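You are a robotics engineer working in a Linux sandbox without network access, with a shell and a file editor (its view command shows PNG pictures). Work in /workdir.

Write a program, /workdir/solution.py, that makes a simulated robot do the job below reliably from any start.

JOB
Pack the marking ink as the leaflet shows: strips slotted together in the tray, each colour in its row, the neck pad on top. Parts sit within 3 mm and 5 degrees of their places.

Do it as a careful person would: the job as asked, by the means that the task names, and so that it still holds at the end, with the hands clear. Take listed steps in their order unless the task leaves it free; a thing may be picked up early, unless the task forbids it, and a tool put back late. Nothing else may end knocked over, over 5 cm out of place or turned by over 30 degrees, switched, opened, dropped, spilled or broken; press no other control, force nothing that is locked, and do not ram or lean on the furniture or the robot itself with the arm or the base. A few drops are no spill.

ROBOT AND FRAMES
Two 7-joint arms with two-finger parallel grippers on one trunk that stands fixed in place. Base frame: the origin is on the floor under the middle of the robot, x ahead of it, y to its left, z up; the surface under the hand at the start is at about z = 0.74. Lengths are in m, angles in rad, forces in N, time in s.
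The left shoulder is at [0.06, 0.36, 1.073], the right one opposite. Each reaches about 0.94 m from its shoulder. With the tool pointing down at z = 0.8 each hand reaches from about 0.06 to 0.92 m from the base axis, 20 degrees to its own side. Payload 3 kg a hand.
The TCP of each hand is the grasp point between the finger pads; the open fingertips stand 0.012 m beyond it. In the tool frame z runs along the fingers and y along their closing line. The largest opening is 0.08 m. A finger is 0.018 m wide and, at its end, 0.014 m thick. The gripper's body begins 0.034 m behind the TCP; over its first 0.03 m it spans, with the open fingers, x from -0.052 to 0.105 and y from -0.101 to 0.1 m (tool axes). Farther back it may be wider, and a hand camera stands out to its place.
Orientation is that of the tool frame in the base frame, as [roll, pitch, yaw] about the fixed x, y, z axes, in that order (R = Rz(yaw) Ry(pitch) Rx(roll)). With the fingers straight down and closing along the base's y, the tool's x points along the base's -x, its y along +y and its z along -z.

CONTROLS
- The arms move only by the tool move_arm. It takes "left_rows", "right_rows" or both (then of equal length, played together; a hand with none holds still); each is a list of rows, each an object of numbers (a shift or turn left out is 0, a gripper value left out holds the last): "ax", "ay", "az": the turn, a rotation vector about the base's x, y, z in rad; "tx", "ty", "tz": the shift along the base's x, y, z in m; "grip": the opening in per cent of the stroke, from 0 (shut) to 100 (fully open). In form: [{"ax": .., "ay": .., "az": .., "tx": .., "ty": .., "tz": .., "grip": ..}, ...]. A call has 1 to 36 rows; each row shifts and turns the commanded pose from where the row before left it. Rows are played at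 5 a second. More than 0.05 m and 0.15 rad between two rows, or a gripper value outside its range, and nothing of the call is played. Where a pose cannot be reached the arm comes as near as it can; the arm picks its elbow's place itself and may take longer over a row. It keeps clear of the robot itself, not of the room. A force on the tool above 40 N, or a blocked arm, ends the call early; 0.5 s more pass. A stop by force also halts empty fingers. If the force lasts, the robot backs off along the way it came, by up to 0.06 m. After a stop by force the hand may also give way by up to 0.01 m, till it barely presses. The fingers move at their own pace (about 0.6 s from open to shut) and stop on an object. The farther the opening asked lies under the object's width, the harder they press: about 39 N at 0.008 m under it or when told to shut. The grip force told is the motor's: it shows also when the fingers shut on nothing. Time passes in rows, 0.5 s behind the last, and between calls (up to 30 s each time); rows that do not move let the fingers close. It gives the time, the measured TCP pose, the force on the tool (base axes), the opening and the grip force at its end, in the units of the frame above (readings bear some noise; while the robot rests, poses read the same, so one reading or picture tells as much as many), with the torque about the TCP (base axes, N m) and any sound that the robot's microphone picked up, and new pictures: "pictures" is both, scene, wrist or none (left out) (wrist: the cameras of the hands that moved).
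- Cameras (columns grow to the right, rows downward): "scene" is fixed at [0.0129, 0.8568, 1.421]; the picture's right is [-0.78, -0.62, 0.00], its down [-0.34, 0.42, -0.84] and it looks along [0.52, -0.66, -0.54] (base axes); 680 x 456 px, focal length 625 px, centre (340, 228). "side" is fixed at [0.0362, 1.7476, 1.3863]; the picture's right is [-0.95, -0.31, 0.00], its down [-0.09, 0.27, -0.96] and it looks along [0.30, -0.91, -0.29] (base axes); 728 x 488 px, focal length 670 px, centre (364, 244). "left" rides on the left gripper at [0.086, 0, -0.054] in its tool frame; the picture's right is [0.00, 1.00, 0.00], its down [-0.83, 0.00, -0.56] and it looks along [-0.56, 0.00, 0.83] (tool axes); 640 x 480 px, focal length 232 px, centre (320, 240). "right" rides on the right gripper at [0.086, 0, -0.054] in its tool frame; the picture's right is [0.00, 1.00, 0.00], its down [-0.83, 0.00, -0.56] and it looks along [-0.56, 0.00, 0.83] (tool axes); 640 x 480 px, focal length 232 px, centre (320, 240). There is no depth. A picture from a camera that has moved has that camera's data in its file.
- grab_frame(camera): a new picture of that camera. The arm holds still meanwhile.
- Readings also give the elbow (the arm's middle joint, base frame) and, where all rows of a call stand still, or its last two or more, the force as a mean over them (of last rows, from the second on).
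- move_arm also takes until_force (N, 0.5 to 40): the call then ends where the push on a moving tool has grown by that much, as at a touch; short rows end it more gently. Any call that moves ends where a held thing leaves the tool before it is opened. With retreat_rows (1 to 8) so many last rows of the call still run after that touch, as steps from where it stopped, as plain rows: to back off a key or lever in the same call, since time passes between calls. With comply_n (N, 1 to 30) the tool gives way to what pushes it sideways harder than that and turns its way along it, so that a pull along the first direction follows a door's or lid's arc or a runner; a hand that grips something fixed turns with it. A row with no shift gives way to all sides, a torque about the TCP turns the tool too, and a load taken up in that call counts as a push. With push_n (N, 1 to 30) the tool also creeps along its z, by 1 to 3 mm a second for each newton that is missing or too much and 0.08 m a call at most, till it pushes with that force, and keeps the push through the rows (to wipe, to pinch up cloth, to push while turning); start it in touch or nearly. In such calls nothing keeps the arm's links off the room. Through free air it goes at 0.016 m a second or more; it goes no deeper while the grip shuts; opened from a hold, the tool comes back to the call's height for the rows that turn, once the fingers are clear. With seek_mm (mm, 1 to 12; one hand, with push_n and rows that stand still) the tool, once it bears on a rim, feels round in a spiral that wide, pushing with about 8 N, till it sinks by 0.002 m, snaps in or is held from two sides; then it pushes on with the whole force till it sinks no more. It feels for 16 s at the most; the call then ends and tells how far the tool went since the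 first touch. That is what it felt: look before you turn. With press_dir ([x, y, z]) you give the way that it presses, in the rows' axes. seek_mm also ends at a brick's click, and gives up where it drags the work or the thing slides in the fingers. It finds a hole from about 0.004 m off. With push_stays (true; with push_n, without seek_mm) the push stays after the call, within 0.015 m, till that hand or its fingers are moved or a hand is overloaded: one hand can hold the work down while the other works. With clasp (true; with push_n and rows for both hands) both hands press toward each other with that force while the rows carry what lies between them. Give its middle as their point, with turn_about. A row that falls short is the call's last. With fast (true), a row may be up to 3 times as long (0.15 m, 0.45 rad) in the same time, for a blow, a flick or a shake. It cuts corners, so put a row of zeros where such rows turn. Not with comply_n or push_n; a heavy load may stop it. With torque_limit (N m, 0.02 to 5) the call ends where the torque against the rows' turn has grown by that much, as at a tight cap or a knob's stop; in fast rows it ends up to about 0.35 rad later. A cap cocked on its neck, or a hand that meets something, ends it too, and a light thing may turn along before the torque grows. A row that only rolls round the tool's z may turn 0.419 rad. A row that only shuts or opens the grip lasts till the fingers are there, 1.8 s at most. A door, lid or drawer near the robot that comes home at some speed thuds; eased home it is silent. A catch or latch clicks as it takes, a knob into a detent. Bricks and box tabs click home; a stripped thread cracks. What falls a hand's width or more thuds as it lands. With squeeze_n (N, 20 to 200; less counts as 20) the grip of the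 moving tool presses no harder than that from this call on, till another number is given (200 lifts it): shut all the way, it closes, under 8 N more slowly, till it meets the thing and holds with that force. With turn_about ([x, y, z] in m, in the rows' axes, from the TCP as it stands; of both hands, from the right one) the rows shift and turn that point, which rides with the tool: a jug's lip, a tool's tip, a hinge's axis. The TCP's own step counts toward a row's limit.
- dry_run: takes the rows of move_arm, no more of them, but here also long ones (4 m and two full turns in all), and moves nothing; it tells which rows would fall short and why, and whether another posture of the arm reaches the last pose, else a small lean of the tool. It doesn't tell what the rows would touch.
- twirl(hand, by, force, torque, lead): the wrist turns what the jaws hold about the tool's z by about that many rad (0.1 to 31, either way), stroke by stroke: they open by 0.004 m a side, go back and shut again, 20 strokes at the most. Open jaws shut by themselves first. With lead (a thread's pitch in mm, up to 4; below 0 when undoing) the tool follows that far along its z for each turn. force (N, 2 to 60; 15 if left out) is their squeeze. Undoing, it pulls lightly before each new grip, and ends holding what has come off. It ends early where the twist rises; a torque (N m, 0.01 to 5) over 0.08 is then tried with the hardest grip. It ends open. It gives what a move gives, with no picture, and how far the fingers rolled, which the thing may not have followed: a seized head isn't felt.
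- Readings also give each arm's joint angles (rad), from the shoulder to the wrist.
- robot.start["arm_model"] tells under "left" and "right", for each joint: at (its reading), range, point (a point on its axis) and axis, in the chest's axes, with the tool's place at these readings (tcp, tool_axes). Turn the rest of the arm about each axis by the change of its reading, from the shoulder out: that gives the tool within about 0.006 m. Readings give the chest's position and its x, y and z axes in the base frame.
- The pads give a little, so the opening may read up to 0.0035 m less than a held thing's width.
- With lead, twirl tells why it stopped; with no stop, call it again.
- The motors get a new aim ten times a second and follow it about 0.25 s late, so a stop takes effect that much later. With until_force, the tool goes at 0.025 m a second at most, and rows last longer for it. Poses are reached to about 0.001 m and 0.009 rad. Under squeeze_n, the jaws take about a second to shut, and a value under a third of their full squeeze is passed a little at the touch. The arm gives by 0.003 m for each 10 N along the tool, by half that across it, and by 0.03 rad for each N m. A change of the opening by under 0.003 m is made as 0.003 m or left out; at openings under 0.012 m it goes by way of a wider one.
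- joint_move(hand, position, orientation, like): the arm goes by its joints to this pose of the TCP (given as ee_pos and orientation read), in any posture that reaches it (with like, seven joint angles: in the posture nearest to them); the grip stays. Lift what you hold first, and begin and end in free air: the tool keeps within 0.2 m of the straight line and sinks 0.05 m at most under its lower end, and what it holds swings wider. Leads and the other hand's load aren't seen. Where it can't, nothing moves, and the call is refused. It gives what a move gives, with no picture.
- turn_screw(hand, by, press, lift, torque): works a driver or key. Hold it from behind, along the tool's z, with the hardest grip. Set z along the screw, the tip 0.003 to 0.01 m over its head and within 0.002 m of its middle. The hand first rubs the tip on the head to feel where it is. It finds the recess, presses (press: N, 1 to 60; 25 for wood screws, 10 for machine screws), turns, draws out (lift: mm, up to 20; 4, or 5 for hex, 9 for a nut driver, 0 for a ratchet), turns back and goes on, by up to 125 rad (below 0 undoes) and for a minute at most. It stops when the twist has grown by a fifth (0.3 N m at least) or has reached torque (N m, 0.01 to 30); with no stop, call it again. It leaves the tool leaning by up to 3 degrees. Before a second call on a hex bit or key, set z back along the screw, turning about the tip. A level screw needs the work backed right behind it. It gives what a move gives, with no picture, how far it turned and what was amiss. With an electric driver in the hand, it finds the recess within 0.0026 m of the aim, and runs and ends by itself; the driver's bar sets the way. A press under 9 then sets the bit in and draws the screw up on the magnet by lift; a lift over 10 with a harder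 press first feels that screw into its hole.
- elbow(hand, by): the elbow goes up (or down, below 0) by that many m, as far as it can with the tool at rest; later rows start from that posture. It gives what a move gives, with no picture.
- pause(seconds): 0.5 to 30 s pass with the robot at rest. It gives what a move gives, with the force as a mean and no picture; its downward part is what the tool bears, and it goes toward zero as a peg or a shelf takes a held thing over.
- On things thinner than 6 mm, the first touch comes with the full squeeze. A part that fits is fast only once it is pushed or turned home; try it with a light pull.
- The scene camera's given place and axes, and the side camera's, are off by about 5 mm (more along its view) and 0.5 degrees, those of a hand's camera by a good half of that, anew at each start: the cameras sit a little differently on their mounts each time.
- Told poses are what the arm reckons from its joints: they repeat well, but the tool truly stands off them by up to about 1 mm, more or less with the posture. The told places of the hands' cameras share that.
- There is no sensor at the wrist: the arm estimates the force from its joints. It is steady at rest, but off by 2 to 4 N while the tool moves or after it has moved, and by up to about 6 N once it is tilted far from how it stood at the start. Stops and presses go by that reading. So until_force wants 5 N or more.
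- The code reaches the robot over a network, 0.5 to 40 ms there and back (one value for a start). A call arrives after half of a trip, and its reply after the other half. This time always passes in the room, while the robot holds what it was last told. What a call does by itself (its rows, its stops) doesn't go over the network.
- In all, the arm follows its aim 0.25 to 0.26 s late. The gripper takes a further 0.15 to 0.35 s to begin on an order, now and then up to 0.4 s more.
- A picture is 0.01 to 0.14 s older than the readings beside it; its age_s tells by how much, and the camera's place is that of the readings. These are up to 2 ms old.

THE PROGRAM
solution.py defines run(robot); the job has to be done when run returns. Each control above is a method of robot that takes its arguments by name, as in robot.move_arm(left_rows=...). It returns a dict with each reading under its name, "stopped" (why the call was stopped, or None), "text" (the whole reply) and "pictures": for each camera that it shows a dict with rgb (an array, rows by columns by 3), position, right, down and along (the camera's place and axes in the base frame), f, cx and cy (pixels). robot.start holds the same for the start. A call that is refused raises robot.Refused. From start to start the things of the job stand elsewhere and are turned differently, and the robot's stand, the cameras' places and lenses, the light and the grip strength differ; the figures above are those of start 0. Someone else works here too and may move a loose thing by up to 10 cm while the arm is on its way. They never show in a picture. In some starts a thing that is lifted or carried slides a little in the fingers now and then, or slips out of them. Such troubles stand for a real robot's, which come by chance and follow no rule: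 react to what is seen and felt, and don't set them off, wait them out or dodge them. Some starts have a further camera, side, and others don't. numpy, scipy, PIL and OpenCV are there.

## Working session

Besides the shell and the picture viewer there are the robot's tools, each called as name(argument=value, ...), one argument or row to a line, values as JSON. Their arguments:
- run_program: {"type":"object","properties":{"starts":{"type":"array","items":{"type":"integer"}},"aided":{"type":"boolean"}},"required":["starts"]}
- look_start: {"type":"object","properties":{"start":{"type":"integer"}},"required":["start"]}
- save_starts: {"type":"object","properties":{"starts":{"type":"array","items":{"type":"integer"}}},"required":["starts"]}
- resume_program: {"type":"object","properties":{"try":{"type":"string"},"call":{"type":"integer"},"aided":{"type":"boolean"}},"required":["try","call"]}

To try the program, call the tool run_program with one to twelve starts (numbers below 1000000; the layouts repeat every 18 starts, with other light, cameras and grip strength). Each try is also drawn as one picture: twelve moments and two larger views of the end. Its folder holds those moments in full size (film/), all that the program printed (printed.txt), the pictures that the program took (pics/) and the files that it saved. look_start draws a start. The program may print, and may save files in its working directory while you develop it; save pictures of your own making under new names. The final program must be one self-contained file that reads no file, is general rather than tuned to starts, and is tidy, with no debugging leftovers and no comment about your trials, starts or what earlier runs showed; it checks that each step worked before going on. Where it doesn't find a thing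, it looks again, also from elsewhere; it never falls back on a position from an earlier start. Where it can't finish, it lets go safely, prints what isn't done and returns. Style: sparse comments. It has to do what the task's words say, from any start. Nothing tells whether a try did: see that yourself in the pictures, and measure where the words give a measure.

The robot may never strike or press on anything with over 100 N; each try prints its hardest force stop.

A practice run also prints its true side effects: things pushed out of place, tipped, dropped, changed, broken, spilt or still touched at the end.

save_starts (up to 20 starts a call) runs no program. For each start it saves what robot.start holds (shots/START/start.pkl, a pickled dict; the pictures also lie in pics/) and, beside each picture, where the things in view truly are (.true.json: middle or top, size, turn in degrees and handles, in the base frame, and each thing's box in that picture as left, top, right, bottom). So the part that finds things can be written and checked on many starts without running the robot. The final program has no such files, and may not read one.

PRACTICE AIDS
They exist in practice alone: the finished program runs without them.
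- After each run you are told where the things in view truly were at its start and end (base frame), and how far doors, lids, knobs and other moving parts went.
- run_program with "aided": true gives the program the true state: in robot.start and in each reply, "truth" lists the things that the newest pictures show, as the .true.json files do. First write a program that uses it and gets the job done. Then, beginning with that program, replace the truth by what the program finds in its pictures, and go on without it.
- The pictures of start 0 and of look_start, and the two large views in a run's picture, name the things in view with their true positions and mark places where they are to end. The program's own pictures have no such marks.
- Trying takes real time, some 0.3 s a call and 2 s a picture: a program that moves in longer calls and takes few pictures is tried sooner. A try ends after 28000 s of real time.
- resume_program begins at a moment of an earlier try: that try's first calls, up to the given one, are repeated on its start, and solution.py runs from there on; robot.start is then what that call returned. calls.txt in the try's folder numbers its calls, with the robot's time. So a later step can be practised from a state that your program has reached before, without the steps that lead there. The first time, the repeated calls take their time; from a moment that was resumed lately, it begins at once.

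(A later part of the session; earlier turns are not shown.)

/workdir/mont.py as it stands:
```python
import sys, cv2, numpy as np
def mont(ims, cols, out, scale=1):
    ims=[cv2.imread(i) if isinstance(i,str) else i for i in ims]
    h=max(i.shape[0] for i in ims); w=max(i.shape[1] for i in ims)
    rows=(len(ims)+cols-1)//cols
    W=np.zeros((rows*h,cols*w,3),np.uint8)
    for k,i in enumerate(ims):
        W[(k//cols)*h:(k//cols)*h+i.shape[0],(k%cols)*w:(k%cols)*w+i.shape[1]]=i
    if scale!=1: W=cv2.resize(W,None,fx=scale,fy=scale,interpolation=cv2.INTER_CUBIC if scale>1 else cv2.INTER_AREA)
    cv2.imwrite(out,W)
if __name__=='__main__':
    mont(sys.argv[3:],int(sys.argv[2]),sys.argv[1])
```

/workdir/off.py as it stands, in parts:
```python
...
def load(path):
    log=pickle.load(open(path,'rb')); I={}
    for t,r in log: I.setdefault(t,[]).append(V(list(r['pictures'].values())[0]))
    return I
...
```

View /workdir/v/a.png

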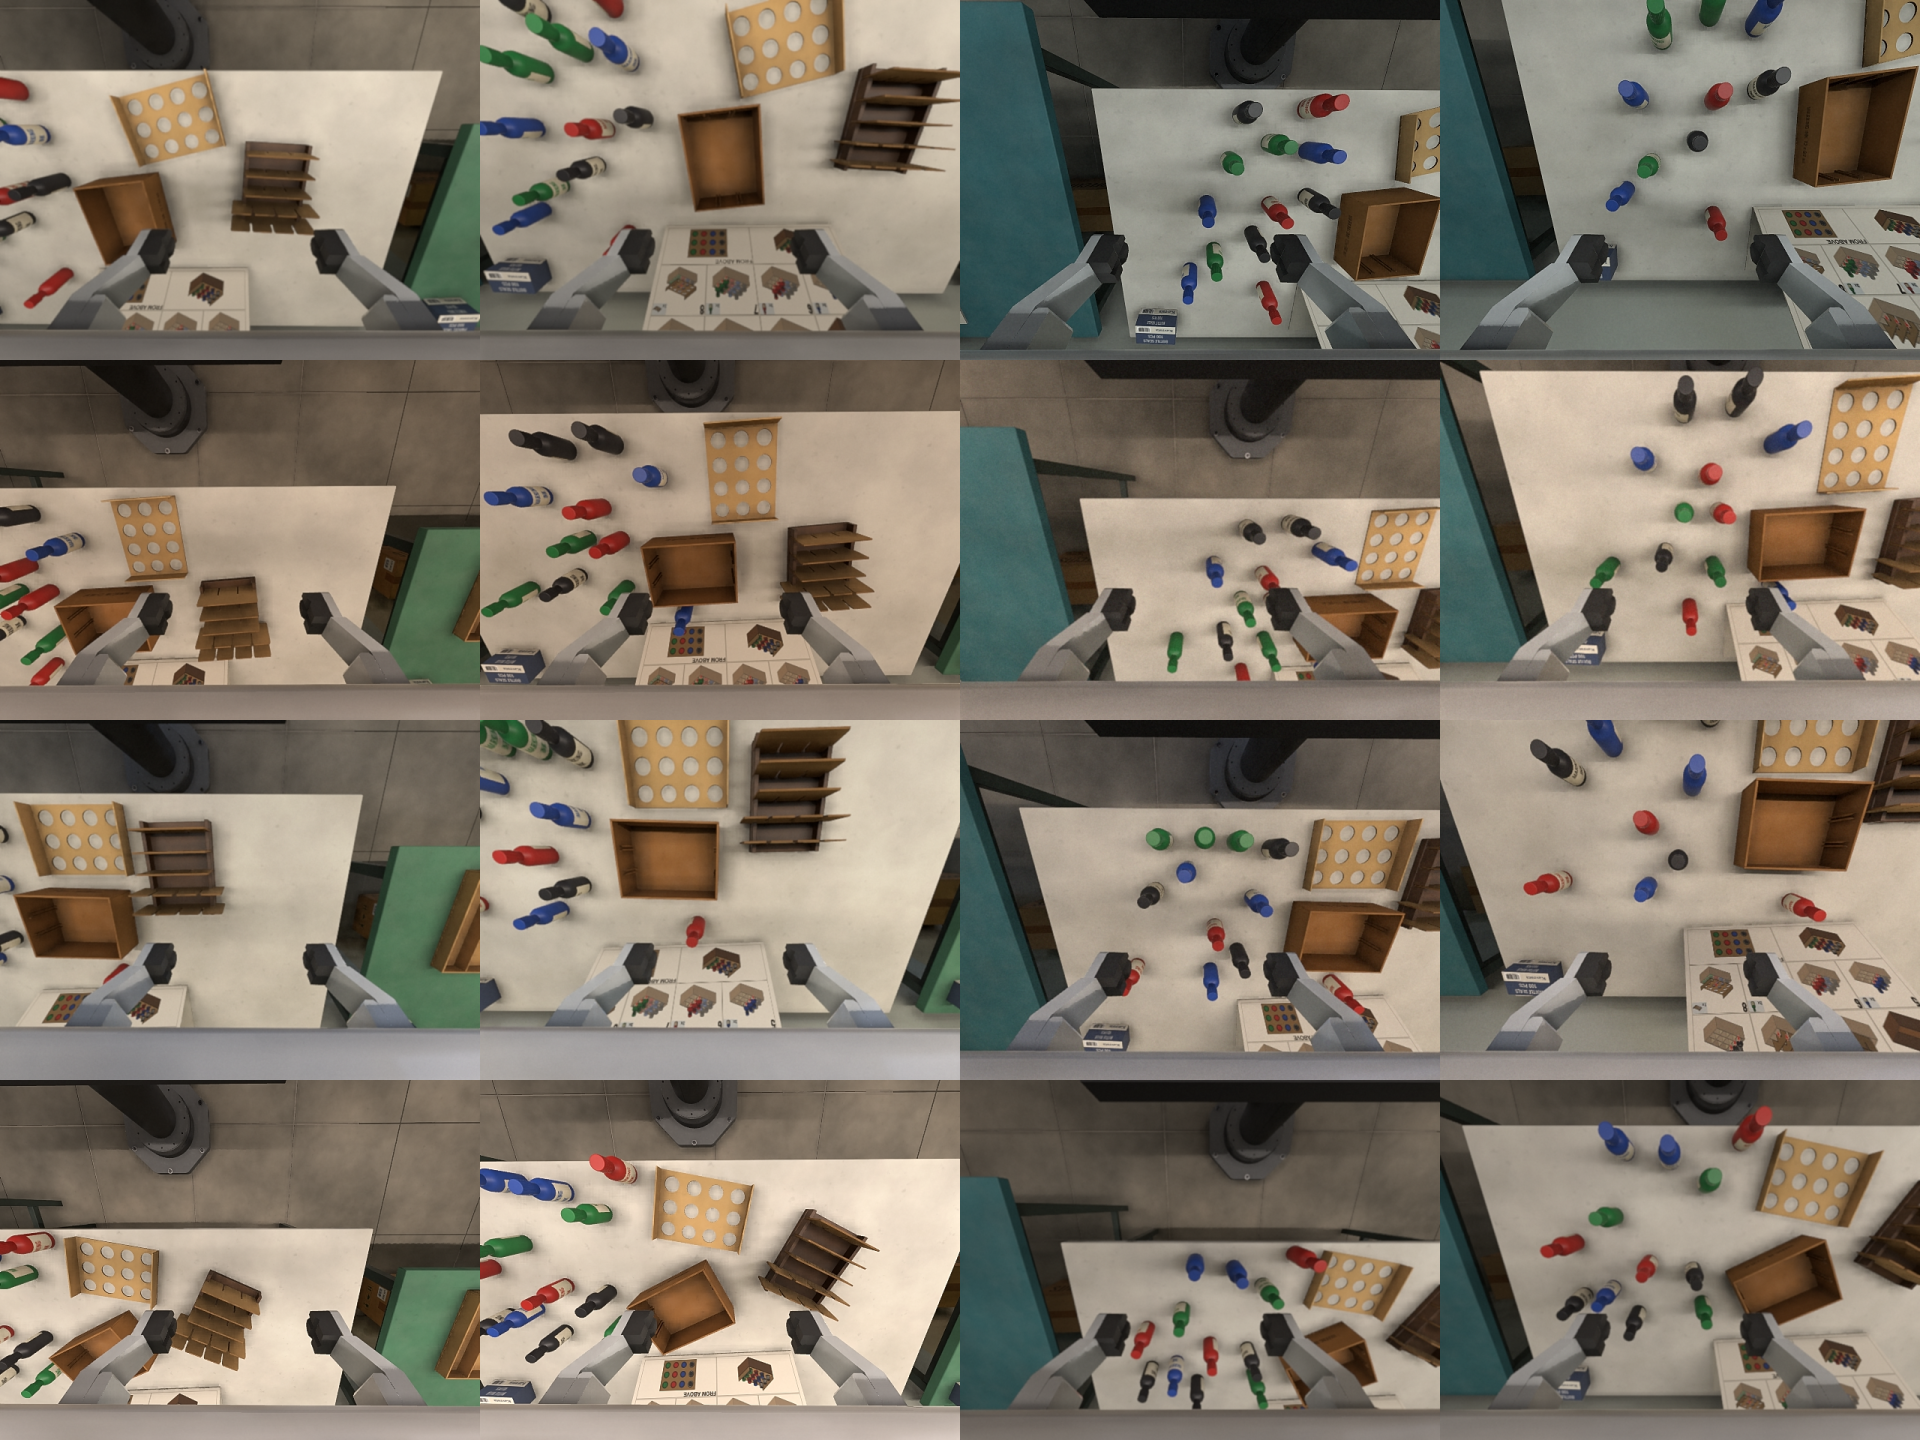

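```bash
cd /workdir; python - <<'E'
import pickle,json
log,tr=pickle.load(open('runs/005_start18/log.pkl','rb'))
print(tr[0].keys() if isinstance(tr[0],dict) else type(tr[0]))
for t in tr[0]['things'][:8]: print(t)
import numpy as np
for s in range(18):
    import glob
    th={}
    for f in glob.glob(f'shots/{s}/**/*.true.json',recursive=True):
        j=json.load(open(f))
        for t in (j['things'] if isinstance(j,dict) else j):
            if t['name']=='bottle tray': th=t
    print(s,th.get('centre'),th.get('turn',th.get('yaw')),{k:v for k,v in th.items() if k not in('name','centre','box','size')})
E
```

```text
<class 'list'>Traceback (most recent call last):
  File "<stdin>", line 4, in <module>
TypeError: list indices must be integers or slices, not str
```

```bash
cd /workdir; python - <<'E'
import pickle,json
log,tr=pickle.load(open('runs/005_start18/log.pkl','rb'))
for t in tr[0][:8]: print(t)
print([None if x is None else len(x) for x in tr])
import glob
f=glob.glob('shots/0/**/*.true.json',recursive=True); print(f)
j=json.load(open(f[0])); print(type(j), list(j.keys()) if isinstance(j,dict) else j[0])
E
```

```text
{'name': 'bottle tray', 'centre': [0.623, 0.146, 0.775], 'size': [0.193, 0.146, 0.07], 'yaw': 7.0, 'tilt': 0, 'foot_top_z': [0.74, 0.81]}
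{'name': 'long strip', 'centre': [0.591, 0.471, 0.785], 'size': [0.183, 0.003, 0.066], 'yaw': -93.0, 'tilt': 0, 'foot_top_z': [0.752, 0.818]}
{'name': 'long strip', 'centre': [0.631, 0.469, 0.785], 'size': [0.183, 0.003, 0.066], 'yaw': -93.0, 'tilt': 0, 'foot_top_z': [0.752, 0.818]}
{'name': 'short strip', 'centre': [0.471, 0.478, 0.785], 'size': [0.136, 0.003, 0.066], 'yaw': -93.0, 'tilt': 0, 'foot_top_z': [0.752, 0.818]}
{'name': 'short strip', 'centre': [0.511, 0.476, 0.785], 'size': [0.136, 0.003, 0.066], 'yaw': -93.0, 'tilt': 0, 'foot_top_z': [0.752, 0.818]}
{'name': 'short strip', 'centre': [0.551, 0.474, 0.785], 'size': [0.136, 0.003, 0.066], 'yaw': -93.0, 'tilt': 0, 'foot_top_z': [0.752, 0.818]}
{'name': 'black marking ink bottle', 'centre': [0.359, -0.191, 0.788], 'size': [0.04, 0.04, 0.096], 'yaw': 109.0, 'tilt': 0, 'foot_top_z': [0.74, 0.836]}
{'name': 'black marking ink bottle', 'centre': [0.641, -0.145, 0.788], 'size': [0.04, 0.04, 0.096], 'yaw': 147.0, 'tilt': 0, 'foot_top_z': [0.74, 0.836]}
[16, 16, 16, 16, 16, 16, 16, 16, 16, 16, 16, 16, 16, 16, 16]
['shots/0/pics/000_side.true.json', 'shots/0/pics/000_scene.true.json', 'shots/0/pics/000_right.true.json', 'shots/0/pics/000_left.true.json']
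<class 'dict'> ['time_s', 'things']
```

```bash
cd /workdir; cp solution.py collect1.py; cat > solution.py <<'E'
import numpy as np, pickle
from scipy.spatial.transform import Rotation as Rot

FLIP = np.diag([-1.0, 1.0, -1.0])
def wrap(a): return (a + np.pi) % (2 * np.pi) - np.pi
def pose(p, yaw=0.0, lean=0.0, roll=0.0):
    T = np.eye(4); T[:3,:3] = Rot.from_euler("ZYX", [yaw, -lean, roll]).as_matrix() @ FLIP; T[:3,3] = p
    return T
LOG=[]; TXT=open('dbg.txt','w'); TRUTH=[None]
def say(*a): print(*a,file=TXT,flush=True)
class Arm:
    def __init__(s, robot, name):
        s.robot, s.name = robot, name
        s.side = 1 if name=='left' else -1
        s.shoulder = np.array([0.06, 0.36*s.side, 1.073])
        s.r = robot.start; s.aim = s.T
    @property
    def T(s):
        T=np.eye(4); T[:3,:3]=Rot.from_euler('xyz', s.r[s.name+'_orientation']).as_matrix(); T[:3,3]=s.r[s.name+'_ee_pos']; return T
    @property
    def w(s): return s.r[s.name+'_grip_width']
    def bearing(s,p): return np.arctan2(p[1]-s.shoulder[1], p[0]-s.shoulder[0])
    def coords(s,T):
        yaw,pitch,roll=Rot.from_matrix(T[:3,:3]@FLIP).as_euler('ZYX')
        mid=s.bearing(T[:3,3])-s.side*np.pi/4
        return np.r_[T[:3,3],mid+wrap(yaw-mid),-pitch,roll]
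    def go(s,T,grip=None,tag='',pic=False,**kw):
        a,b=s.coords(s.aim),s.coords(T)
        n=int(max(np.linalg.norm((b-a)[:3])/0.04,np.abs(b-a)[3:].sum()/0.13))+1
        rows=[]
        for k in range(1,n+1):
            c=a+(b-a)*k/n; N=pose(c[:3],*c[3:])
            rows.append(dict(zip(('tx','ty','tz','ax','ay','az'),map(float,np.r_[N[:3,3]-s.aim[:3,3],Rot.from_matrix(N[:3,:3]@s.aim[:3,:3].T).as_rotvec()]))))
            if grip is not None: rows[-1]['grip']=grip
            s.aim=N
        rows.append({})
        for i in range(0,len(rows),36):
            s.r=s.robot.move_arm(**{s.name+'_rows':rows[i:i+36]},**kw,**({'pictures':'wrist'} if pic else {}))
        if s.r['stopped']: s.aim=s.T
        s.note(tag,T)
    def note(s,tag,T):
        M=s.T
        say(tag,s.name,s.r['clock'],'err',np.round((M-T)[:3,3]*1000,1),np.round(Rot.from_matrix(M[:3,:3]@T[:3,:3].T).as_rotvec()*1000,1),'F',s.r[s.name+'_contact_force'],'w',s.w,s.r[s.name+'_grip_force'],s.r['stopped'] or '',{k:v for k,v in s.r.items() if 'sound' in k or 'hear' in k} or '')
        if s.r.get('pictures'):
            LOG.append((tag,s.name,s.r['pictures'][s.name],M,s.w,s.r.get('truth'))); TRUTH[0]=s.r.get('truth')
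    def grip(s,g,tag,pic=False):
        s.r=s.robot.move_arm(**{s.name+'_rows':[{'grip':g}]},**({'pictures':'wrist'} if pic else {})); s.note(tag,s.aim)
def near(name,p):
    c=[t for t in TRUTH[0] if name in t['name']]
    return min(c,key=lambda t:np.linalg.norm(np.array(t['centre'][:2])-p[:2])) if c else None
def run(robot):
    TRUTH[0]=T0=robot.start['truth']
    L,R=Arm(robot,'left'),Arm(robot,'right')
    park=lambda a: a.go(pose([0.33,0.48*a.side,1.12],0),tag='park')
    park(R)
    tray=near('tray',np.zeros(2))
    def cell(u,v):
        y=np.radians(tray['yaw']); y=y if np.sin(y)<0 else y+np.pi
        return np.array(tray['centre'][:2])+u*np.array([np.cos(y),np.sin(y)])+v*np.array([-np.sin(y),np.cos(y)]),y
    def move(a,name,t,uv,zg,zp,zc,op,yg,yp):
        p=np.array(t['centre'])
        a.go(pose([*p[:2],zc],yg),grip=op,tag='hover '+name,pic=True)
        t=near(name,p); p=np.array(t['centre'])
        a.go(pose([*p[:2],zg+.03],yg),tag='pre')
        a.go(pose([*p[:2],zg],yg),tag='down '+name,until_force=8,pic=True)
        a.grip(0,'shut '+name,True)
        a.go(pose([*p[:2],zc],yg),tag='up '+name,pic=True)
        c,_=cell(*uv)
        a.go(pose([*c,zc],yp),tag='over '+name,pic=True)
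        say('   truth',near(name,c),np.round(c,4))
        if a.w<0.001: say('LOST'); return
        a.go(pose([*c,zp+0.075],yp),tag='pre')
        a.go(pose([*c,zp-0.002],yp),tag='in '+name,until_force=8,pic=True)
        a.grip(op,'open')
        a.go(pose([*c,zc],yp),tag='after '+name,pic=True)
        say('   truth',near(name,c),np.round(c,4),near('tray',c))
    half=lambda y,b: b+wrap(2*(y-b))/2
    strips=[t for t in T0 if 'strip' in t['name']]
    for name,uvs in (('long strip',[(0,-.0235),(0,.0235)]),('short strip',[(-.047,0),(0,0),(.047,0)])):
        for t,uv in zip([t for t in strips if t['name']==name],uvs):
            c,y=cell(*uv)
            move(L,name,t,uv,.813,.805,.915,20,half(np.radians(t['yaw']),-.5),half(y+(np.pi/2 if 'short' in name else 0),-.5))
            tray=near('tray',c) or tray
    park(L)
    for i,col in enumerate(('black','blue','red','green')):
        for j,t in enumerate([t for t in T0 if col in t['name']]):
            uv=(-.0705+.047*i,-.047+.047*j); c,y=cell(*uv)
            yp=.5+wrap(4*(y+np.pi/4-.5))/4
            move(R,col,t,uv,.828,.832,.94,45,R.bearing(t['centre']),yp)
            tray=near('tray',c) or tray
    park(R)
    pickle.dump(LOG,open('log.pkl','wb'))
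E
```

```text
(no output)
```

run_program(
  starts=[0,4,5,7],
  aided=true,
)

```text
start 0: the program ran to its end; ended at 273 s after 145 calls; force stops 0; side effects: none; picture: runs/006_start0/film.png
truly, at the start (base frame, m): bottle tray middle [0.623, 0.146, 0.775], turned 7.0 degrees; long strip middle [0.591, 0.471, 0.785], turned -93.0 degrees; long strip middle [0.631, 0.469, 0.785], turned -93.0 degrees; short strip middle [0.471, 0.478, 0.785], turned -93.0 degrees; short strip middle [0.511, 0.476, 0.785], turned -93.0 degrees; short strip middle [0.551, 0.474, 0.785], turned -93.0 degrees; black marking ink bottle middle [0.359, -0.191, 0.788], turned 109.0 degrees; black marking ink bottle middle [0.641, -0.145, 0.788], turned 147.0 degrees; black marking ink bottle middle [0.541, -0.025, 0.788], turned 42.0 degrees; blue marking ink bottle middle [0.56, -0.262, 0.788], turned 59.0 degrees; blue marking ink bottle middle [0.434, -0.04, 0.788], turned 154.0 degrees; blue marking ink bottle middle [0.755, -0.304, 0.788], turned 13.0 degrees; red marking ink bottle middle [0.347, -0.057, 0.788], turned -23.0 degrees; red marking ink bottle middle [0.818, -0.097, 0.788], turned 54.0 degrees; red marking ink bottle middle [0.562, -0.11, 0.788], turned -119.0 degrees; green marking ink bottle middle [0.69, -0.242, 0.788], turned -178.0 degrees
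truly, at the end (base frame, m): bottle tray middle [0.625, 0.146, 0.775], turned 7.0 degrees; long strip middle [0.621, 0.169, 0.777], turned 7.0 degrees; long strip middle [0.627, 0.123, 0.777], turned 7.0 degrees; short strip middle [0.671, 0.152, 0.777], turned -84.0 degrees; short strip middle [0.625, 0.146, 0.777], turned -83.0 degrees; short strip middle [0.578, 0.14, 0.777], turned -83.0 degrees; black marking ink bottle middle [0.622, 0.129, 0.836], turned -112.0 degrees; black marking ink bottle middle [0.641, -0.145, 0.788], turned 147.0 degrees; black marking ink bottle middle [0.541, -0.025, 0.788], turned 42.0 degrees; blue marking ink bottle middle [0.643, 0.197, 0.793], turned 101.0 degrees; blue marking ink bottle middle [0.648, 0.149, 0.792], turned 166.0 degrees; blue marking ink bottle middle [0.653, 0.102, 0.792], turned 61.0 degrees; red marking ink bottle middle [0.596, 0.189, 0.792], turned -17.0 degrees; red marking ink bottle middle [0.623, 0.174, 0.858], turned 95.0 degrees; red marking ink bottle middle [0.606, 0.094, 0.792], turned -94.0 degrees; green marking ink bottle middle [0.55, 0.184, 0.792], turned -137.0 degrees

start 4: the program ran to its end; ended at 270 s after 149 calls; force stops 0; side effects: none; picture: runs/006_start4/film.png
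truly, at the start (base frame, m): bottle tray middle [0.557, -0.044, 0.775], turned -84.0 degrees; long strip middle [0.451, 0.238, 0.785], turned -63.0 degrees; long strip middle [0.487, 0.256, 0.785], turned -63.0 degrees; short strip middle [0.344, 0.184, 0.785], turned -63.0 degrees; short strip middle [0.379, 0.202, 0.785], turned -63.0 degrees; short strip middle [0.415, 0.22, 0.785], turned -63.0 degrees; black marking ink bottle middle [0.688, -0.032, 0.788], turned -136.0 degrees; black marking ink bottle middle [0.516, -0.275, 0.788], turned 121.0 degrees; black marking ink bottle middle [0.62, -0.207, 0.788], turned -74.0 degrees; blue marking ink bottle middle [0.68, -0.117, 0.788], turned -78.0 degrees; blue marking ink bottle middle [0.512, -0.349, 0.788], turned -15.0 degrees; blue marking ink bottle middle [0.549, -0.205, 0.788], turned 22.0 degrees; red marking ink bottle middle [0.629, -0.449, 0.788], turned -136.0 degrees; red marking ink bottle middle [0.44, -0.301, 0.788], turned -5.0 degrees; red marking ink bottle middle [0.447, -0.417, 0.788], turned 86.0 degrees; green marking ink bottle middle [0.691, -0.201, 0.788], turned -10.0 degrees
truly, at the end (base frame, m): bottle tray middle [0.559, -0.044, 0.775], turned -84.0 degrees; long strip middle [0.536, -0.047, 0.777], turned -84.0 degrees; long strip middle [0.583, -0.042, 0.777], turned -84.0 degrees; short strip middle [0.554, 0.003, 0.777], turned 6.0 degrees; short strip middle [0.56, -0.044, 0.777], turned 6.0 degrees; short strip middle [0.564, -0.091, 0.777], turned 6.0 degrees; black marking ink bottle middle [0.505, 0.022, 0.792], turned -113.0 degrees; black marking ink bottle middle [0.551, 0.027, 0.792], turned 162.0 degrees; black marking ink bottle middle [0.599, 0.031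, 0.792], turned -39.0 degrees; blue marking ink bottle middle [0.683, -0.122, 0.788], turned -83.0 degrees; blue marking ink bottle middle [0.556, -0.019, 0.792], turned 35.0 degrees; blue marking ink bottle middle [0.604, -0.016, 0.792], turned 56.0 degrees; red marking ink bottle middle [0.515, -0.071, 0.792], turned -76.0 degrees; red marking ink bottle middle [0.561, -0.066, 0.792], turned 37.0 degrees; red marking ink bottle middle [0.607, -0.062, 0.792], turned 145.0 degrees; green marking ink bottle middle [0.52, -0.119, 0.792], turned 27.0 degrees

start 5: the program ran to its end; ended at 287 s after 153 calls; force stops 0; side effects: none; picture: runs/006_start5/film.png
truly, at the start (base frame, m): bottle tray middle [0.676, 0.04, 0.775], turned 96.0 degrees; long strip middle [0.697, 0.312, 0.785], turned -67.0 degrees; long strip middle [0.734, 0.327, 0.785], turned -67.0 degrees; short strip middle [0.586, 0.266, 0.785], turned -67.0 degrees; short strip middle [0.623, 0.281, 0.785], turned -67.0 degrees; short strip middle [0.66, 0.296, 0.785], turned -67.0 degrees; black marking ink bottle middle [0.645, -0.133, 0.788], turned 112.0 degrees; black marking ink bottle middle [0.67, -0.319, 0.788], turned -17.0 degrees; black marking ink bottle middle [0.853, -0.301, 0.788], turned -100.0 degrees; blue marking ink bottle middle [0.755, -0.155, 0.788], turned -22.0 degrees; blue marking ink bottle middle [0.737, -0.427, 0.788], turned 49.0 degrees; blue marking ink bottle middle [0.402, -0.139, 0.788], turned 113.0 degrees; red marking ink bottle middle [0.577, -0.195, 0.788], turned -2.0 degrees; red marking ink bottle middle [0.443, -0.336, 0.788], turned -72.0 degrees; red marking ink bottle middle [0.573, -0.332, 0.788], turned -129.0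 degrees; green marking ink bottle middle [0.59, -0.451, 0.788], turned -103.0 degrees
truly, at the end (base frame, m): bottle tray middle [0.676, 0.04, 0.775], turned 96.0 degrees; long strip middle [0.653, 0.038, 0.777], turned -84.0 degrees; long strip middle [0.7, 0.042, 0.777], turned -84.0 degrees; short strip middle [0.672, 0.087, 0.777], turned 3.0 degrees; short strip middle [0.676, 0.04, 0.777], turned 5.0 degrees; short strip middle [0.681, -0.007, 0.777], turned 5.0 degrees; black marking ink bottle middle [0.621, 0.105, 0.792], turned 141.0 degrees; black marking ink bottle middle [0.669, 0.109, 0.792], turned 31.0 degrees; black marking ink bottle middle [0.717, 0.134, 0.834], turned -29.0 degrees; blue marking ink bottle middle [0.627, 0.059, 0.792], turned 11.0 degrees; blue marking ink bottle middle [0.673, 0.064, 0.792], turned 105.0 degrees; blue marking ink bottle middle [0.72, 0.068, 0.792], turned 131.0 degrees; red marking ink bottle middle [0.632, 0.012, 0.792], turned 31.0 degrees; red marking ink bottle middle [0.677, 0.018, 0.792], turned -24.0 degrees; red marking ink bottle middle [0.725, 0.022, 0.792], turned -82.0 degrees; green marking ink bottle middle [0.636, -0.034, 0.792], turned -42.0 degrees

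start 7: the program ran to its end; ended at 221 s after 117 calls; force stops 0; side effects: none; picture: runs/006_start7/film.png
truly, at the start (base frame, m): bottle tray middle [0.586, 0.184, 0.775], turned 43.0 degrees; long strip middle [0.563, 0.423, 0.785], turned -83.0 degrees; long strip middle [0.603, 0.428, 0.785], turned -83.0 degrees; short strip middle [0.444, 0.409, 0.785], turned -83.0 degrees; short strip middle [0.483, 0.413, 0.785], turned -83.0 degrees; short strip middle [0.523, 0.418, 0.785], turned -83.0 degrees; black marking ink bottle middle [0.752, -0.054, 0.788], turned -125.0 degrees; black marking ink bottle middle [0.806, -0.169, 0.788], turned 95.0 degrees; black marking ink bottle middle [0.719, -0.148, 0.788], turned -157.0 degrees; blue marking ink bottle middle [0.641, 0.011, 0.788], turned 89.0 degrees; blue marking ink bottle middle [0.459, -0.027, 0.788], turned 109.0 degrees; blue marking ink bottle middle [0.337, -0.133, 0.788], turned -144.0 degrees; red marking ink bottle middle [0.626, -0.289, 0.788], turned -174.0 degrees; red marking ink bottle middle [0.56, -0.101, 0.788], turned -87.0 degrees; red marking ink bottle middle [0.46, -0.141, 0.788], turned 165.0 degrees; green marking ink bottle middle [0.581, 0.001, 0.788], turned 94.0 degrees
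truly, at the end (base frame, m): bottle tray middle [0.586, 0.188, 0.775], turned 43.0 degrees; long strip middle [0.571, 0.206, 0.777], turned 43.0 degrees; long strip middle [0.602, 0.17, 0.777], turned 43.0 degrees; short strip middle [0.621, 0.22, 0.777], turned -48.0 degrees; short strip middle [0.586, 0.188, 0.777], turned -49.0 degrees; short strip middle [0.552, 0.156, 0.777], turned -48.0 degrees; black marking ink bottle middle [0.632, 0.14, 0.831], turned -175.0 degrees; black marking ink bottle middle [0.806, -0.169, 0.788], turned 95.0 degrees; black marking ink bottle middle [0.719, -0.148, 0.788], turned -157.0 degrees; blue marking ink bottle middle [0.641, 0.011, 0.788], turned 89.0 degrees; blue marking ink bottle middle [0.459, -0.027, 0.788], turned 109.0 degrees; blue marking ink bottle middle [0.337, -0.133, 0.788], turned -144.0 degrees; red marking ink bottle middle [0.626, -0.289, 0.788], turned -174.0 degrees; red marking ink bottle middle [0.56, -0.101, 0.788], turned -87.0 degrees; red marking ink bottle middle [0.46, -0.141, 0.788], turned 165.0 degrees; green marking ink bottle middle [0.581, 0.001, 0.788], turned 94.0 degrees
```

```bash
cd /workdir; cut -c1-150 runs/006_start4/dbg.txt | sed -n 1,24p; echo ...;  grep -n -A12 "hover black" runs/006_start0/dbg.txt | cut -c1-220 | head -30; grep -h -E "LOST|stopped" runs/006_start*/dbg.txt | cut -c1-200 | sort | uniq -c | sort -rn | head -20
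```

```text
park right 2.0 err [-0.5  0.3 -0.4] [ 1.6 -1.   0.4] F [0.1, 0.3, 0.9] w 0.08 0.1  
hover long strip left 4.5 err [-0.4  0.3  0.1] [ 2.   2.8 -3. ] F [1.2, -0.5, -1.3] w 0.0158 0.0  
pre left 5.6 err [0.  0.5 0.2] [ 2.   2.8 -3. ] F [1.1, 2.8, 0.1] w 0.0158 0.1  
down long strip left 7.6 err [0.2 0.4 0.5] [ 2.8  3.2 -2. ] F [1.0, 1.0, 0.1] w 0.0158 0.0  
shut long strip left 8.7 err [0.2 0.3 0.5] [ 2.8  3.2 -2. ] F [1.0, 1.0, 0.1] w 0.0024 40.6  
up long strip left 10.1 err [-0.4  0.2  0.5] [ 2.8  3.2 -2. ] F [2.3, -0.2, -3.2] w 0.0024 40.8  
over long strip left 12.5 err [-0.4 -0.4  0.3] [-3.6 -4.   1.5] F [3.4, 1.5, -0.4] w 0.0024 41.2  
   truth {'name': 'long strip', 'centre': [0.533, -0.048, 0.887], 'size': [0.183, 0.003, 0.066], 'yaw': -84.0, 'tilt': 0, 'foot_top_z': [0.853, 0.92]}
pre left 13.5 err [-0.   0.2  0.2] [-1.6 -3.8  1.5] F [0.8, -0.1, -1.7] w 0.0024 41.1  
in long strip left 17.4 err [ 0.7 -0.2  2.5] [-1.6 -3.8  1.5] F [2.0, 1.5, 0.6] w 0.0024 41.4 stopped in row 3 (left hand): the force on the tool chan
open left 18.5 err [0.  0.1 0. ] [0. 0. 0.] F [1.8, 1.7, 0.1] w 0.0156 0.2  
after long strip left 19.9 err [-0.2  0.3  0.2] [-1.6 -3.8  1.5] F [0.1, 1.7, -2.4] w 0.0156 0.0  
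   truth {'name': 'long strip', 'centre': [0.534, -0.047, 0.777], 'size': [0.183, 0.003, 0.066], 'yaw': -84.0, 'tilt': 0, 'foot_top_z': [0.744, 0.81]}
hover long strip left 22.4 err [0.  0.5 0.2] [-2.4 -1.9  2. ] F [3.1, 0.7, -1.7] w 0.0156 0.1  
pre left 23.5 err [ 0.   0.3 -0.2] [-2.5  0.5  2. ] F [2.1, -0.2, -1.5] w 0.0156 0.1  
down long strip left 25.4 err [0.4 0.1 0.3] [-2.4 -1.9  2. ] F [1.8, 0.3, -0.5] w 0.0156 0.1  
shut long strip left 26.6 err [0.3 0.1 0.4] [-2.4 -1.9  2. ] F [1.8, 0.3, -0.5] w 0.0024 41.3  
up long strip left 27.9 err [-0.8  0.2  0.2] [-2.4 -1.9  2. ] F [2.9, -0.5, -3.0] w 0.0024 41.1  
over long strip left 30.2 err [ 0.2 -0.3 -0.5] [-3.9 -0.8  1.5] F [3.1, 0.5, -1.7] w 0.0024 41.1  
   truth {'name': 'long strip', 'centre': [0.58, -0.042, 0.886], 'size': [0.183, 0.003, 0.066], 'yaw': -84.0, 'tilt': 0, 'foot_top_z': [0.853, 0.919]}
pre left 31.2 err [ 0.4  0.  -0.3] [-3.8 -2.   1.5] F [2.1, 0.9, -3.6] w 0.0024 40.8  
in long strip left 35.0 err [0.7 0.1 2.3] [-4.   0.2  3.5] F [0.0, 1.5, 0.0] w 0.0024 40.5 stopped in row 3 (left hand): the force on the tool changed
open left 36.2 err [0. 0. 0.] [0. 0. 0.] F [0.0, 1.5, -0.1] w 0.0156 0.1  
after long strip left 37.5 err [-0.5  0.   0.1] [ 0.1 -0.6  1.5] F [2.7, 0.9, -1.3] w 0.0156 0.0  
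...
63:hover black right 105.5 err [-0.3 -0.5  0. ] [ 0.4  2.5 -1.9] F [0.7, 0.5, 1.6] w 0.0356 0.1  
64-pre right 106.9 err [-0.7 -0.4  0.6] [ 2.1  3.5 -1.9] F [0.7, -0.8, 1.3] w 0.0356 0.1  
65-down black right 108.8 err [-0.5 -0.7  0.4] [ 3.1  1.8 -1.9] F [-0.5, -1.5, 0.7] w 0.0356 0.0  
66-shut black right 109.8 err [-0.6 -0.6  0.5] [ 3.1  1.8 -1.9] F [-0.4, -1.6, 0.8] w 0.0231 38.8  
67-up black right 111.1 err [-1.  -0.5  0.2] [ 2.1  3.5 -1.9] F [-0.1, -0.1, -1.7] w 0.0231 39.5  
68-over black right 114.8 err [-26.4 -32.    0. ] [  0.3   0.3 -28. ] F [0.5, -0.1, -0.1] w 0.0231 38.5  
69-   truth {'name': 'black marking ink bottle', 'centre': [0.664, 0.171, 0.9], 'size': [0.04, 0.04, 0.096], 'yaw': 129.0, 'tilt': 0, 'foot_top_z': [0.852, 0.948]} [0.6902 0.2022]
70-pre right 115.8 err [-26.4 -32.5   0. ] [  0.3   0.3 -28. ] F [0.5, 0.4, -1.5] w 0.0228 38.9  
71-in black right 117.2 err [-26.3 -32.2  68.3] [  0.3   0.3 -28. ] F [-0.5, 0.1, 1.2] w 0.0228 38.8 stopped in row 1 (right hand): the force on the tool changed by as much as was asked; the commanded pose now lies on th
72-open right 118.2 err [ 0.   0.  -0.1] [0. 0. 0.] F [-0.8, 0.2, 0.8] w 0.036 0.0  
73-after black right 119.0 err [-24.5 -29.5 -38.9] [  0.3   0.3 -28. ] F [0.8, -0.7, -0.3] w 0.036 0.0  
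74-   truth {'name': 'black marking ink bottle', 'centre': [0.664, 0.171, 0.858], 'size': [0.04, 0.04, 0.096], 'yaw': 129.0, 'tilt': 0, 'foot_top_z': [0.81, 0.906]} [0.6902 0.2022] {'name': 'bottle tray', 'centre': [0.62
75:hover black right 122.0 err [-24.8 -30.4 -38.8] [  3.2  -4.2 -27.8] F [0.7, 0.3, 0.8] w 0.036 0.0  
76-pre right 123.3 err [-24.8 -29.9 -38.3] [  1.   -3.9 -26.8] F [0.1, -1.7, 1.0] w 0.036 0.1  
77-down black right 125.2 err [-24.5 -29.8 -37.2] [  3.8  -6.1 -26.8] F [0.0, -0.2, 3.7] w 0.036 0.1  
78-shut black right 126.4 err [-24.5 -29.8 -37. ] [  1.   -3.9 -25.8] F [0.0, -1.2, 4.3] w 0.0 30.4  
79-up black right 127.8 err [-25.3 -30.4 -38.7] [ -2.2   1.4 -25.8] F [1.3, -0.2, 0.1] w 0.0 30.4  
80-over black right 130.3 err [-24.6 -29.8 -38.9] [ -0.3  -0.3 -28. ] F [1.4, 0.0, 0.8] w 0.0 30.3  
81-   truth {'name': 'black marking ink bottle', 'centre': [0.598, 0.097, 0.826], 'size': [0.04, 0.04, 0.096], 'yaw': 43.0, 'tilt': 99, 'foot_top_z': [0.794, 0.858]} [0.696  0.1556]
82-LOST
83:hover black right 132.2 err [-24.7 -29.8 -38.8] [  0.9  -0.6 -28.8] F [-0.1, 1.0, -0.6] w 0.036 0.1  
84-pre right 133.6 err [-24.5 -30.  -38.4] [  0.3   0.2 -28.8] F [1.4, -0.1, 0.6] w 0.036 0.0  
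85-down black right 135.3 err [-24.  -29.9 -26.6] [ -1.9  -3.7 -28.8] F [0.9, 0.1, 0.7] w 0.036 0.1 stopped in row 1 (right hand): the force on the tool changed by as much as was asked; the commanded pose now lies on the
86-shut black right 136.7 err [-0.3  0.7  0.3] [0. 0. 0.] F [1.2, 0.3, -0.2] w 0.0 30.4  
87-up black right 138.2 err [-0.7  0.5 -0.2] [2.9 2.1 1.2] F [0.6, 0.1, 0.4] w 0.0 30.2  
88-over black right 140.3 err [-0.5  0.1 -0.7] [-1.4  3.1 -3. ] F [0.5, -0.1, 0.1] w 0.0 29.7  
89-   truth {'name': 'black marking ink bottle', 'centre': [0.598, 0.097, 0.826], 'size': [0.04, 0.04, 0.096], 'yaw': 43.0, 'tilt': 99, 'foot_top_z': [0.794, 0.858]} [0.7017 0.1089]
90-LOST
91-hover blue right 143.3 err [-0.9 -0.2  0.2] [6.5 1.3 0. ] F [-0.2, -0.4, 1.3] w 0.036 0.1  
92-pre right 144.6 err [-0.8 -0.1 -0.7] [6.1 3.2 2. ] F [0.9, -0.6, 0.2] w 0.036 0.0  
     12 LOST
      1 up blue right 157.6 err [-0.4 -0.4 -6.3] [3.3 1.3 0.1] F [0.4, -0.3, -0.5] w 0.0 28.6 stopped in row 3 (right hand): the held thing left the tool; the commanded pose is now the measured one 
      1 in short strip left 97.3 err [-0.2 -0.7  2.3] [-0.4  0.4 -2.3] F [0.4, -0.3, 1.5] w 0.0022 31.3 stopped in row 3 (left hand): the force on the tool changed by as much as was asked; the commanded pose 
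      1 in short strip left 97.3 err [ 1.3 -0.7  1.9] [-0.2  1.6 -4. ] F [-3.1, 1.0, 2.1] w 0.0023 38.7 stopped in row 3 (left hand): the force on the tool changed by as much as was asked; the commanded pose 
      1 in short strip left 89.5 err [ 0.9 -1.   3.4] [ 3.1  5.3 -0.1] F [2.1, 1.4, -1.0] w 0.0022 40.9 stopped in row 3 (left hand): the force on the tool changed by as much as was asked; the commanded pose 
      1 in short strip left 79.5 err [0.4 1.2 2.1] [ 2.5  0.2 -3.3] F [-0.4, 0.2, 2.3] w 0.0022 31.3 stopped in row 3 (left hand): the force on the tool changed by as much as was asked; the commanded pose now
      1 in short strip left 79.5 err [-0.1 -0.3  1.9] [-0.2  1.6  0. ] F [-2.1, 1.5, 1.0] w 0.0023 39.1 stopped in row 3 (left hand): the force on the tool changed by as much as was asked; the commanded pose 
      1 in short strip left 71.7 err [-0.4 -0.4  2.1] [-1.3 -3.1 -0.1] F [0.7, 0.2, 2.0] w 0.0022 43.7 stopped in row 3 (left hand): the force on the tool changed by as much as was asked; the commanded pose n
      1 in short strip left 60.9 err [0.  0.1 2.1] [ 0.3 -0.3 -0.3] F [0.3, 0.3, 2.1] w 0.0022 31.0 stopped in row 3 (left hand): the force on the tool changed by as much as was asked; the commanded pose now 
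      1 in short strip left 59.6 err [1.7 1.8 1.9] [-0.4  3.6 -4. ] F [-1.8, -0.8, 0.8] w 0.0023 38.7 stopped in row 3 (left hand): the force on the tool changed by as much as was asked; the commanded pose no
      1 in short strip left 53.4 err [ 0.7 -0.   1.2] [ 0.3  3.  -4.1] F [0.2, -0.4, 1.5] w 0.0022 44.0 stopped in row 3 (left hand): the force on the tool changed by as much as was asked; the commanded pose 
      1 in short strip left 53.2 err [-0.4  0.7  1.8] [-1.9  2.8 -0.1] F [2.4, -2.4, 1.2] w 0.0022 41.5 stopped in row 3 (left hand): the force on the tool changed by as much as was asked; the commanded pose 
      1 in red right 261.4 err [-0.1  0.1  1.4] [ 1.   1.2 -1.5] F [-0.8, -0.1, -0.1] w 0.0229 44.3 stopped in row 3 (right hand): the force on the tool changed by as much as was asked; the commanded pose now
      1 in red right 248.4 err [-0.2 -1.   1.2] [-2.6 -0.   3. ] F [1.0, -0.1, 1.2] w 0.0234 38.6 stopped in row 3 (right hand): the force on the tool changed by as much as was asked; the commanded pose now l
      1 in red right 247.9 err [ 0.1 -0.4  2.2] [-0.5  2.5 -3.5] F [1.0, -0.9, 0.8] w 0.0232 40.3 stopped in row 3 (right hand): the force on the tool changed by as much as was asked; the commanded pose now l
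      1 in red right 242.7 err [-0.4 -0.   2.5] [ 2.6 -0.  -3.5] F [-0.4, 1.3, 0.6] w 0.0229 43.8 stopped in row 3 (right hand): the force on the tool changed by as much as was asked; the commanded pose now l
      1 in red right 231.3 err [ 0.5  0.3 66.5] [ 4.1 -1.2 -5. ] F [1.7, 0.5, 1.7] w 0.0228 38.3 stopped in row 1 (right hand): the force on the tool changed by as much as was asked; the commanded pose now li
      1 in red right 229.5 err [0.2 0.5 2.4] [ 2.6 -0.   3.5] F [-0.2, -2.1, 0.2] w 0.0228 40.7 stopped in row 3 (right hand): the force on the tool changed by as much as was asked; the commanded pose now lie
      1 in red right 223.8 err [-0.   0.3  2.1] [ 2.9 -4.4 -3.5] F [-0.7, 0.2, 1.4] w 0.0229 43.5 stopped in row 3 (right hand): the force on the tool changed by as much as was asked; the commanded pose now l
      1 in red right 215.4 err [ 0.5 -0.3  1.8] [-0.4 -0.5  2. ] F [-0.4, -0.5, 0.4] w 0.0231 39.0 stopped in row 3 (right hand): the force on the tool changed by as much as was asked; the commanded pose now 
```

View /workdir/runs/006_start4/film.png

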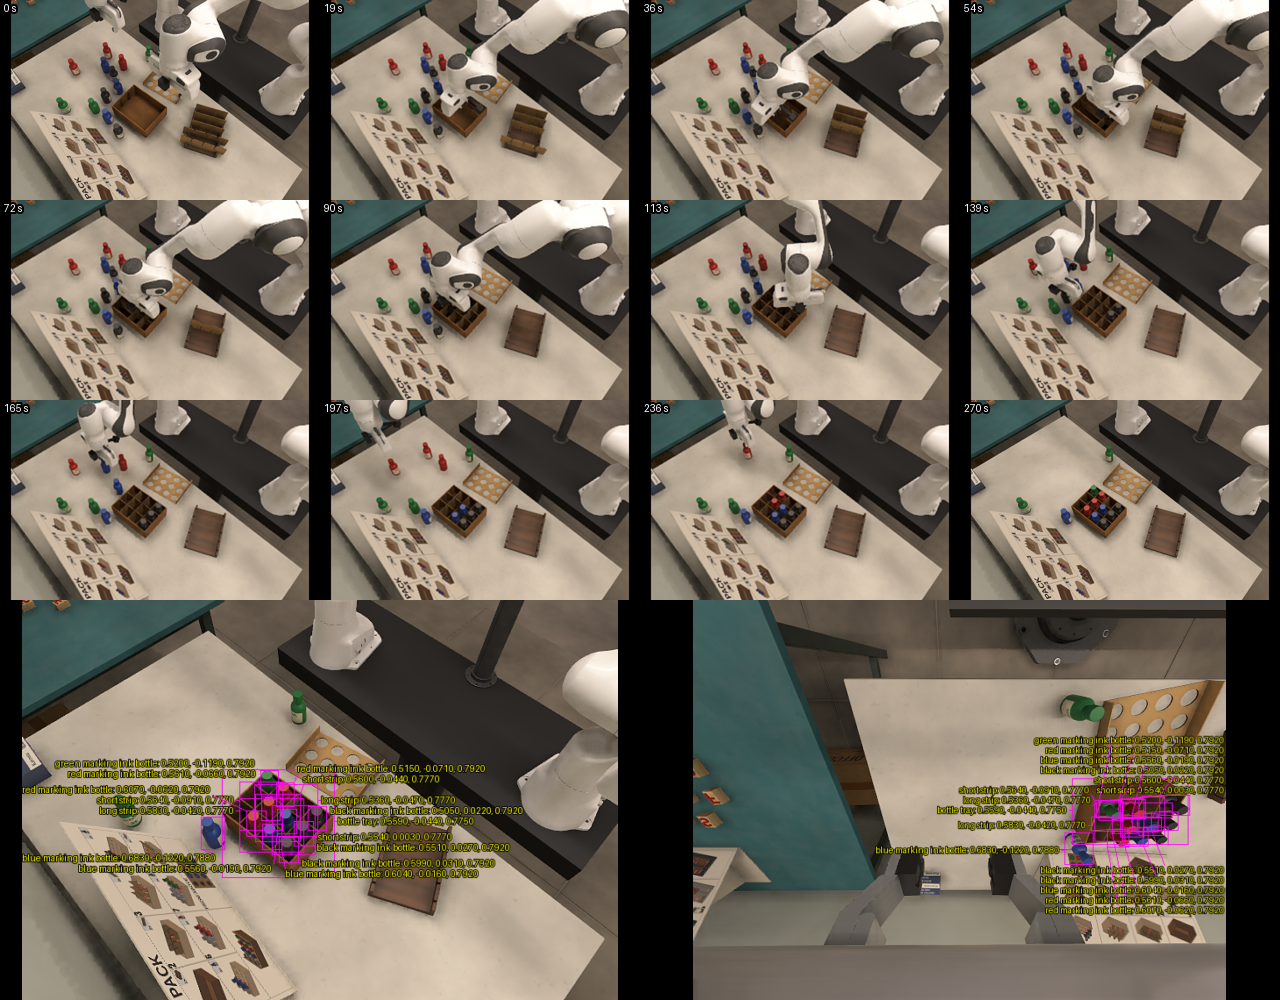

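```bash
cd /workdir; grep -h -B3 -A3 "held thing" runs/006_start4/dbg.txt | cut -c1-250; grep -h -o "stopped in row . (.*" runs/006_start*/dbg.txt | sed 's/row ./row/; s/left hand\|right hand//' | sort | uniq -c; grep -n "15[5-9]\.\|16[01]\." runs/006_start4/calls.txt | cut -c1-200 | head; cat > t7.py <<'E'
import pickle,numpy as np
for s in (0,4,5,7):
    L=pickle.load(open(f'runs/006_start{s}/log.pkl','rb'))
    out=[]
    for tag,a,pic,T,w,tr in L:
        k,name=tag.split(' ',1)
        if k in('up','over') and w>.001:
            c=[t for t in tr if name in t['name']]
            if not c: continue
            t=min(c,key=lambda t:np.linalg.norm(np.array(t['centre'])-T[:3,3]))
            d=(np.array(t['centre'])-T[:3,3])@T[:3,:3]*1000
            out.append(f"{k[0]}{name[:3]} {d[0]:.0f},{d[1]:.0f},{d[2]:.0f} t{t['tilt']} w{w*1000:.1f}")
    print(s,' | '.join(out))
E
python t7.py
```

```text
pre right 153.3 err [-0.3 -0.4  0.1] [2.6 3.2 0.1] F [0.4, -0.3, -0.1] w 0.0364 0.1  
down blue right 155.2 err [-0.4 -0.5  0.1] [2.6 3.2 0.1] F [-0.8, 0.3, 1.1] w 0.0364 0.1  
shut blue right 156.4 err [-0.3 -0.4  0.3] [3.3 1.3 0.1] F [-1.2, 0.2, 1.4] w 0.0232 41.2  
up blue right 157.6 err [-0.4 -0.4 -6.3] [3.3 1.3 0.1] F [0.4, -0.3, -0.5] w 0.0 28.6 stopped in row 3 (right hand): the held thing left the tool; the commanded pose is now the measured one 
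over blue right 159.4 err [-0.1  0.3 -0.2] [-2.3 -2.8  3.5] F [0.5, -0.4, -0.6] w 0.0 28.6  
   truth {'name': 'blue marking ink bottle', 'centre': [0.549, -0.205, 0.788], 'size': [0.04, 0.04, 0.096], 'yaw': 22.0, 'tilt': 0, 'foot_top_z': [0.74, 0.836]} [ 0.5098 -0.0255]
LOST
     42 stopped in row (): the force on the tool changed by as much as was asked; the commanded pose now lies on the row's line, as far along as the tool got 
      1 stopped in row (): the held thing left the tool; the commanded pose is now the measured one 
85:85 155.2 s move_arm
86:86 156.4 s move_arm
87:87 157.6 s move_arm
88:88 159.4 s move_arm
89:89 161.9 s move_arm
0 ulon -1,0,28 t0 w2.6 | olon -1,-0,28 t0 w2.6 | ulon -1,0,27 t0 w2.6 | olon -1,0,28 t0 w2.6 | usho -1,-0,27 t0 w2.3 | osho -2,0,27 t0 w2.3 | usho -0,-0,28 t0 w2.3 | osho 0,1,28 t0 w2.3 | usho 0,0,28 t0 w2.3 | osho -0,0,28 t0 w2.3 | ubla -1,-0,40 t0 w23.1 | obla -1,0,40 t0 w23.1 | ublu -0,-0,40 t0 w22.8 | oblu -0,0,40 t0 w22.8 | ublu -0,0,39 t0 w23.4 | oblu -1,0,39 t0 w23.4 | ublu -1,-0,40 t0 w23.1 | oblu -1,0,40 t0 w23.1 | ured 0,0,40 t0 w23.1 | ored 0,-0,40 t0 w23.1 | ured -1,-0,40 t0 w23.4 | ored 0,0,40 t0 w23.4 | ured -0,0,40 t0 w23.4 | ored -0,-0,39 t0 w23.4 | ugre 1,0,40 t0 w23.1 | ogre -0,-0,40 t0 w23.1
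4 ulon -0,-1,29 t0 w2.4 | olon -1,-0,28 t0 w2.4 | ulon -0,-0,28 t0 w2.4 | olon -0,-1,29 t0 w2.4 | usho -2,-1,28 t0 w2.4 | osho -2,-0,28 t0 w2.4 | usho -0,-1,27 t0 w2.2 | osho -0,-0,28 t0 w2.2 | usho -1,-0,28 t0 w2.2 | osho 0,0,29 t0 w2.2 | ubla -0,0,41 t0 w22.8 | obla -0,1,41 t0 w22.8 | ubla -0,0,40 t0 w23.2 | obla -0,1,41 t0 w23.2 | ubla 1,-0,39 t0 w23.4 | obla 0,0,40 t0 w23.4 | ublu -1,-0,40 t1 w22.8 | oblu -1,-0,41 t1 w22.8 | ublu 1,0,39 t0 w23.2 | oblu 0,1,39 t0 w23.2 | ured -0,0,40 t0 w23.2 | ored -0,1,40 t0 w23.2 | ured 0,0,40 t0 w22.8 | ored -1,1,41 t0 w22.8 | ured -0,0,40 t0 w23.2 | ored 0,1,41 t1 w23.2 | ugre 0,1,40 t0 w23.2 | ogre 0,0,39 t0 w23.2
5 ulon -1,-0,28 t0 w2.5 | olon -1,-0,28 t0 w2.5 | ulon -0,-0,28 t0 w2.5 | olon -0,0,28 t0 w2.5 | usho -0,-0,27 t0 w2.2 | osho 1,-1,27 t0 w2.2 | usho 1,-0,28 t0 w2.2 | osho 2,-1,28 t0 w2.2 | usho -1,0,28 t0 w2.2 | osho 1,-1,28 t0 w2.2 | ubla -1,0,40 t0 w23.2 | obla -1,1,41 t0 w23.2 | ubla 1,0,40 t0 w22.9 | obla 1,1,40 t0 w22.9 | ubla 1,1,40 t0 w22.9 | obla 0,-0,40 t0 w22.9 | ublu -0,0,28 t0 w22.9 | oblu -0,1,28 t0 w22.9 | ublu 1,1,40 t0 w23.2 | oblu 0,0,40 t0 w23.2 | ublu -1,0,40 t0 w23.2 | oblu -1,1,40 t0 w22.9 | ured -0,0,40 t0 w22.9 | ored -0,0,40 t0 w22.9 | ured 0,0,40 t0 w22.9 | ored -0,0,40 t1 w22.9 | ured -1,1,39 t0 w22.9 | ored -0,1,40 t0 w22.9 | ugre -0,0,40 t0 w23.2 | ogre -0,0,40 t0 w23.2
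7 ulon -1,-0,28 t0 w2.7 | olon -2,1,28 t0 w2.7 | ulon 1,-0,28 t0 w2.7 | olon -1,1,28 t0 w2.7 | usho -0,-0,28 t0 w2.2 | osho 0,1,28 t0 w2.2 | usho 0,0,28 t0 w2.2 | osho 0,1,29 t0 w2.2 | usho 1,-0,28 t0 w2.2 | osho 0,1,28 t0 w2.2 | ubla 0,0,41 t0 w23.5 | obla -0,-0,41 t0 w23.5
```

```bash
cd /workdir; cat > t8.py <<'E'
import pickle,numpy as np,sys,cv2
from mont import mont
L=pickle.load(open(sys.argv[1]+'/log.pkl','rb'))
ims=[]
for i in map(int,sys.argv[2:]):
    im=L[i][2]['rgb'][...,::-1].copy(); cv2.putText(im,f'{i} {L[i][0]}',(5,470),0,.7,(0,255,255),2); ims.append(im)
mont(ims,3,'v/a.png')
E
python t8.py runs/006_start4 0 2 4 6 21 25 26 27 28
```

```text
(no output)
```

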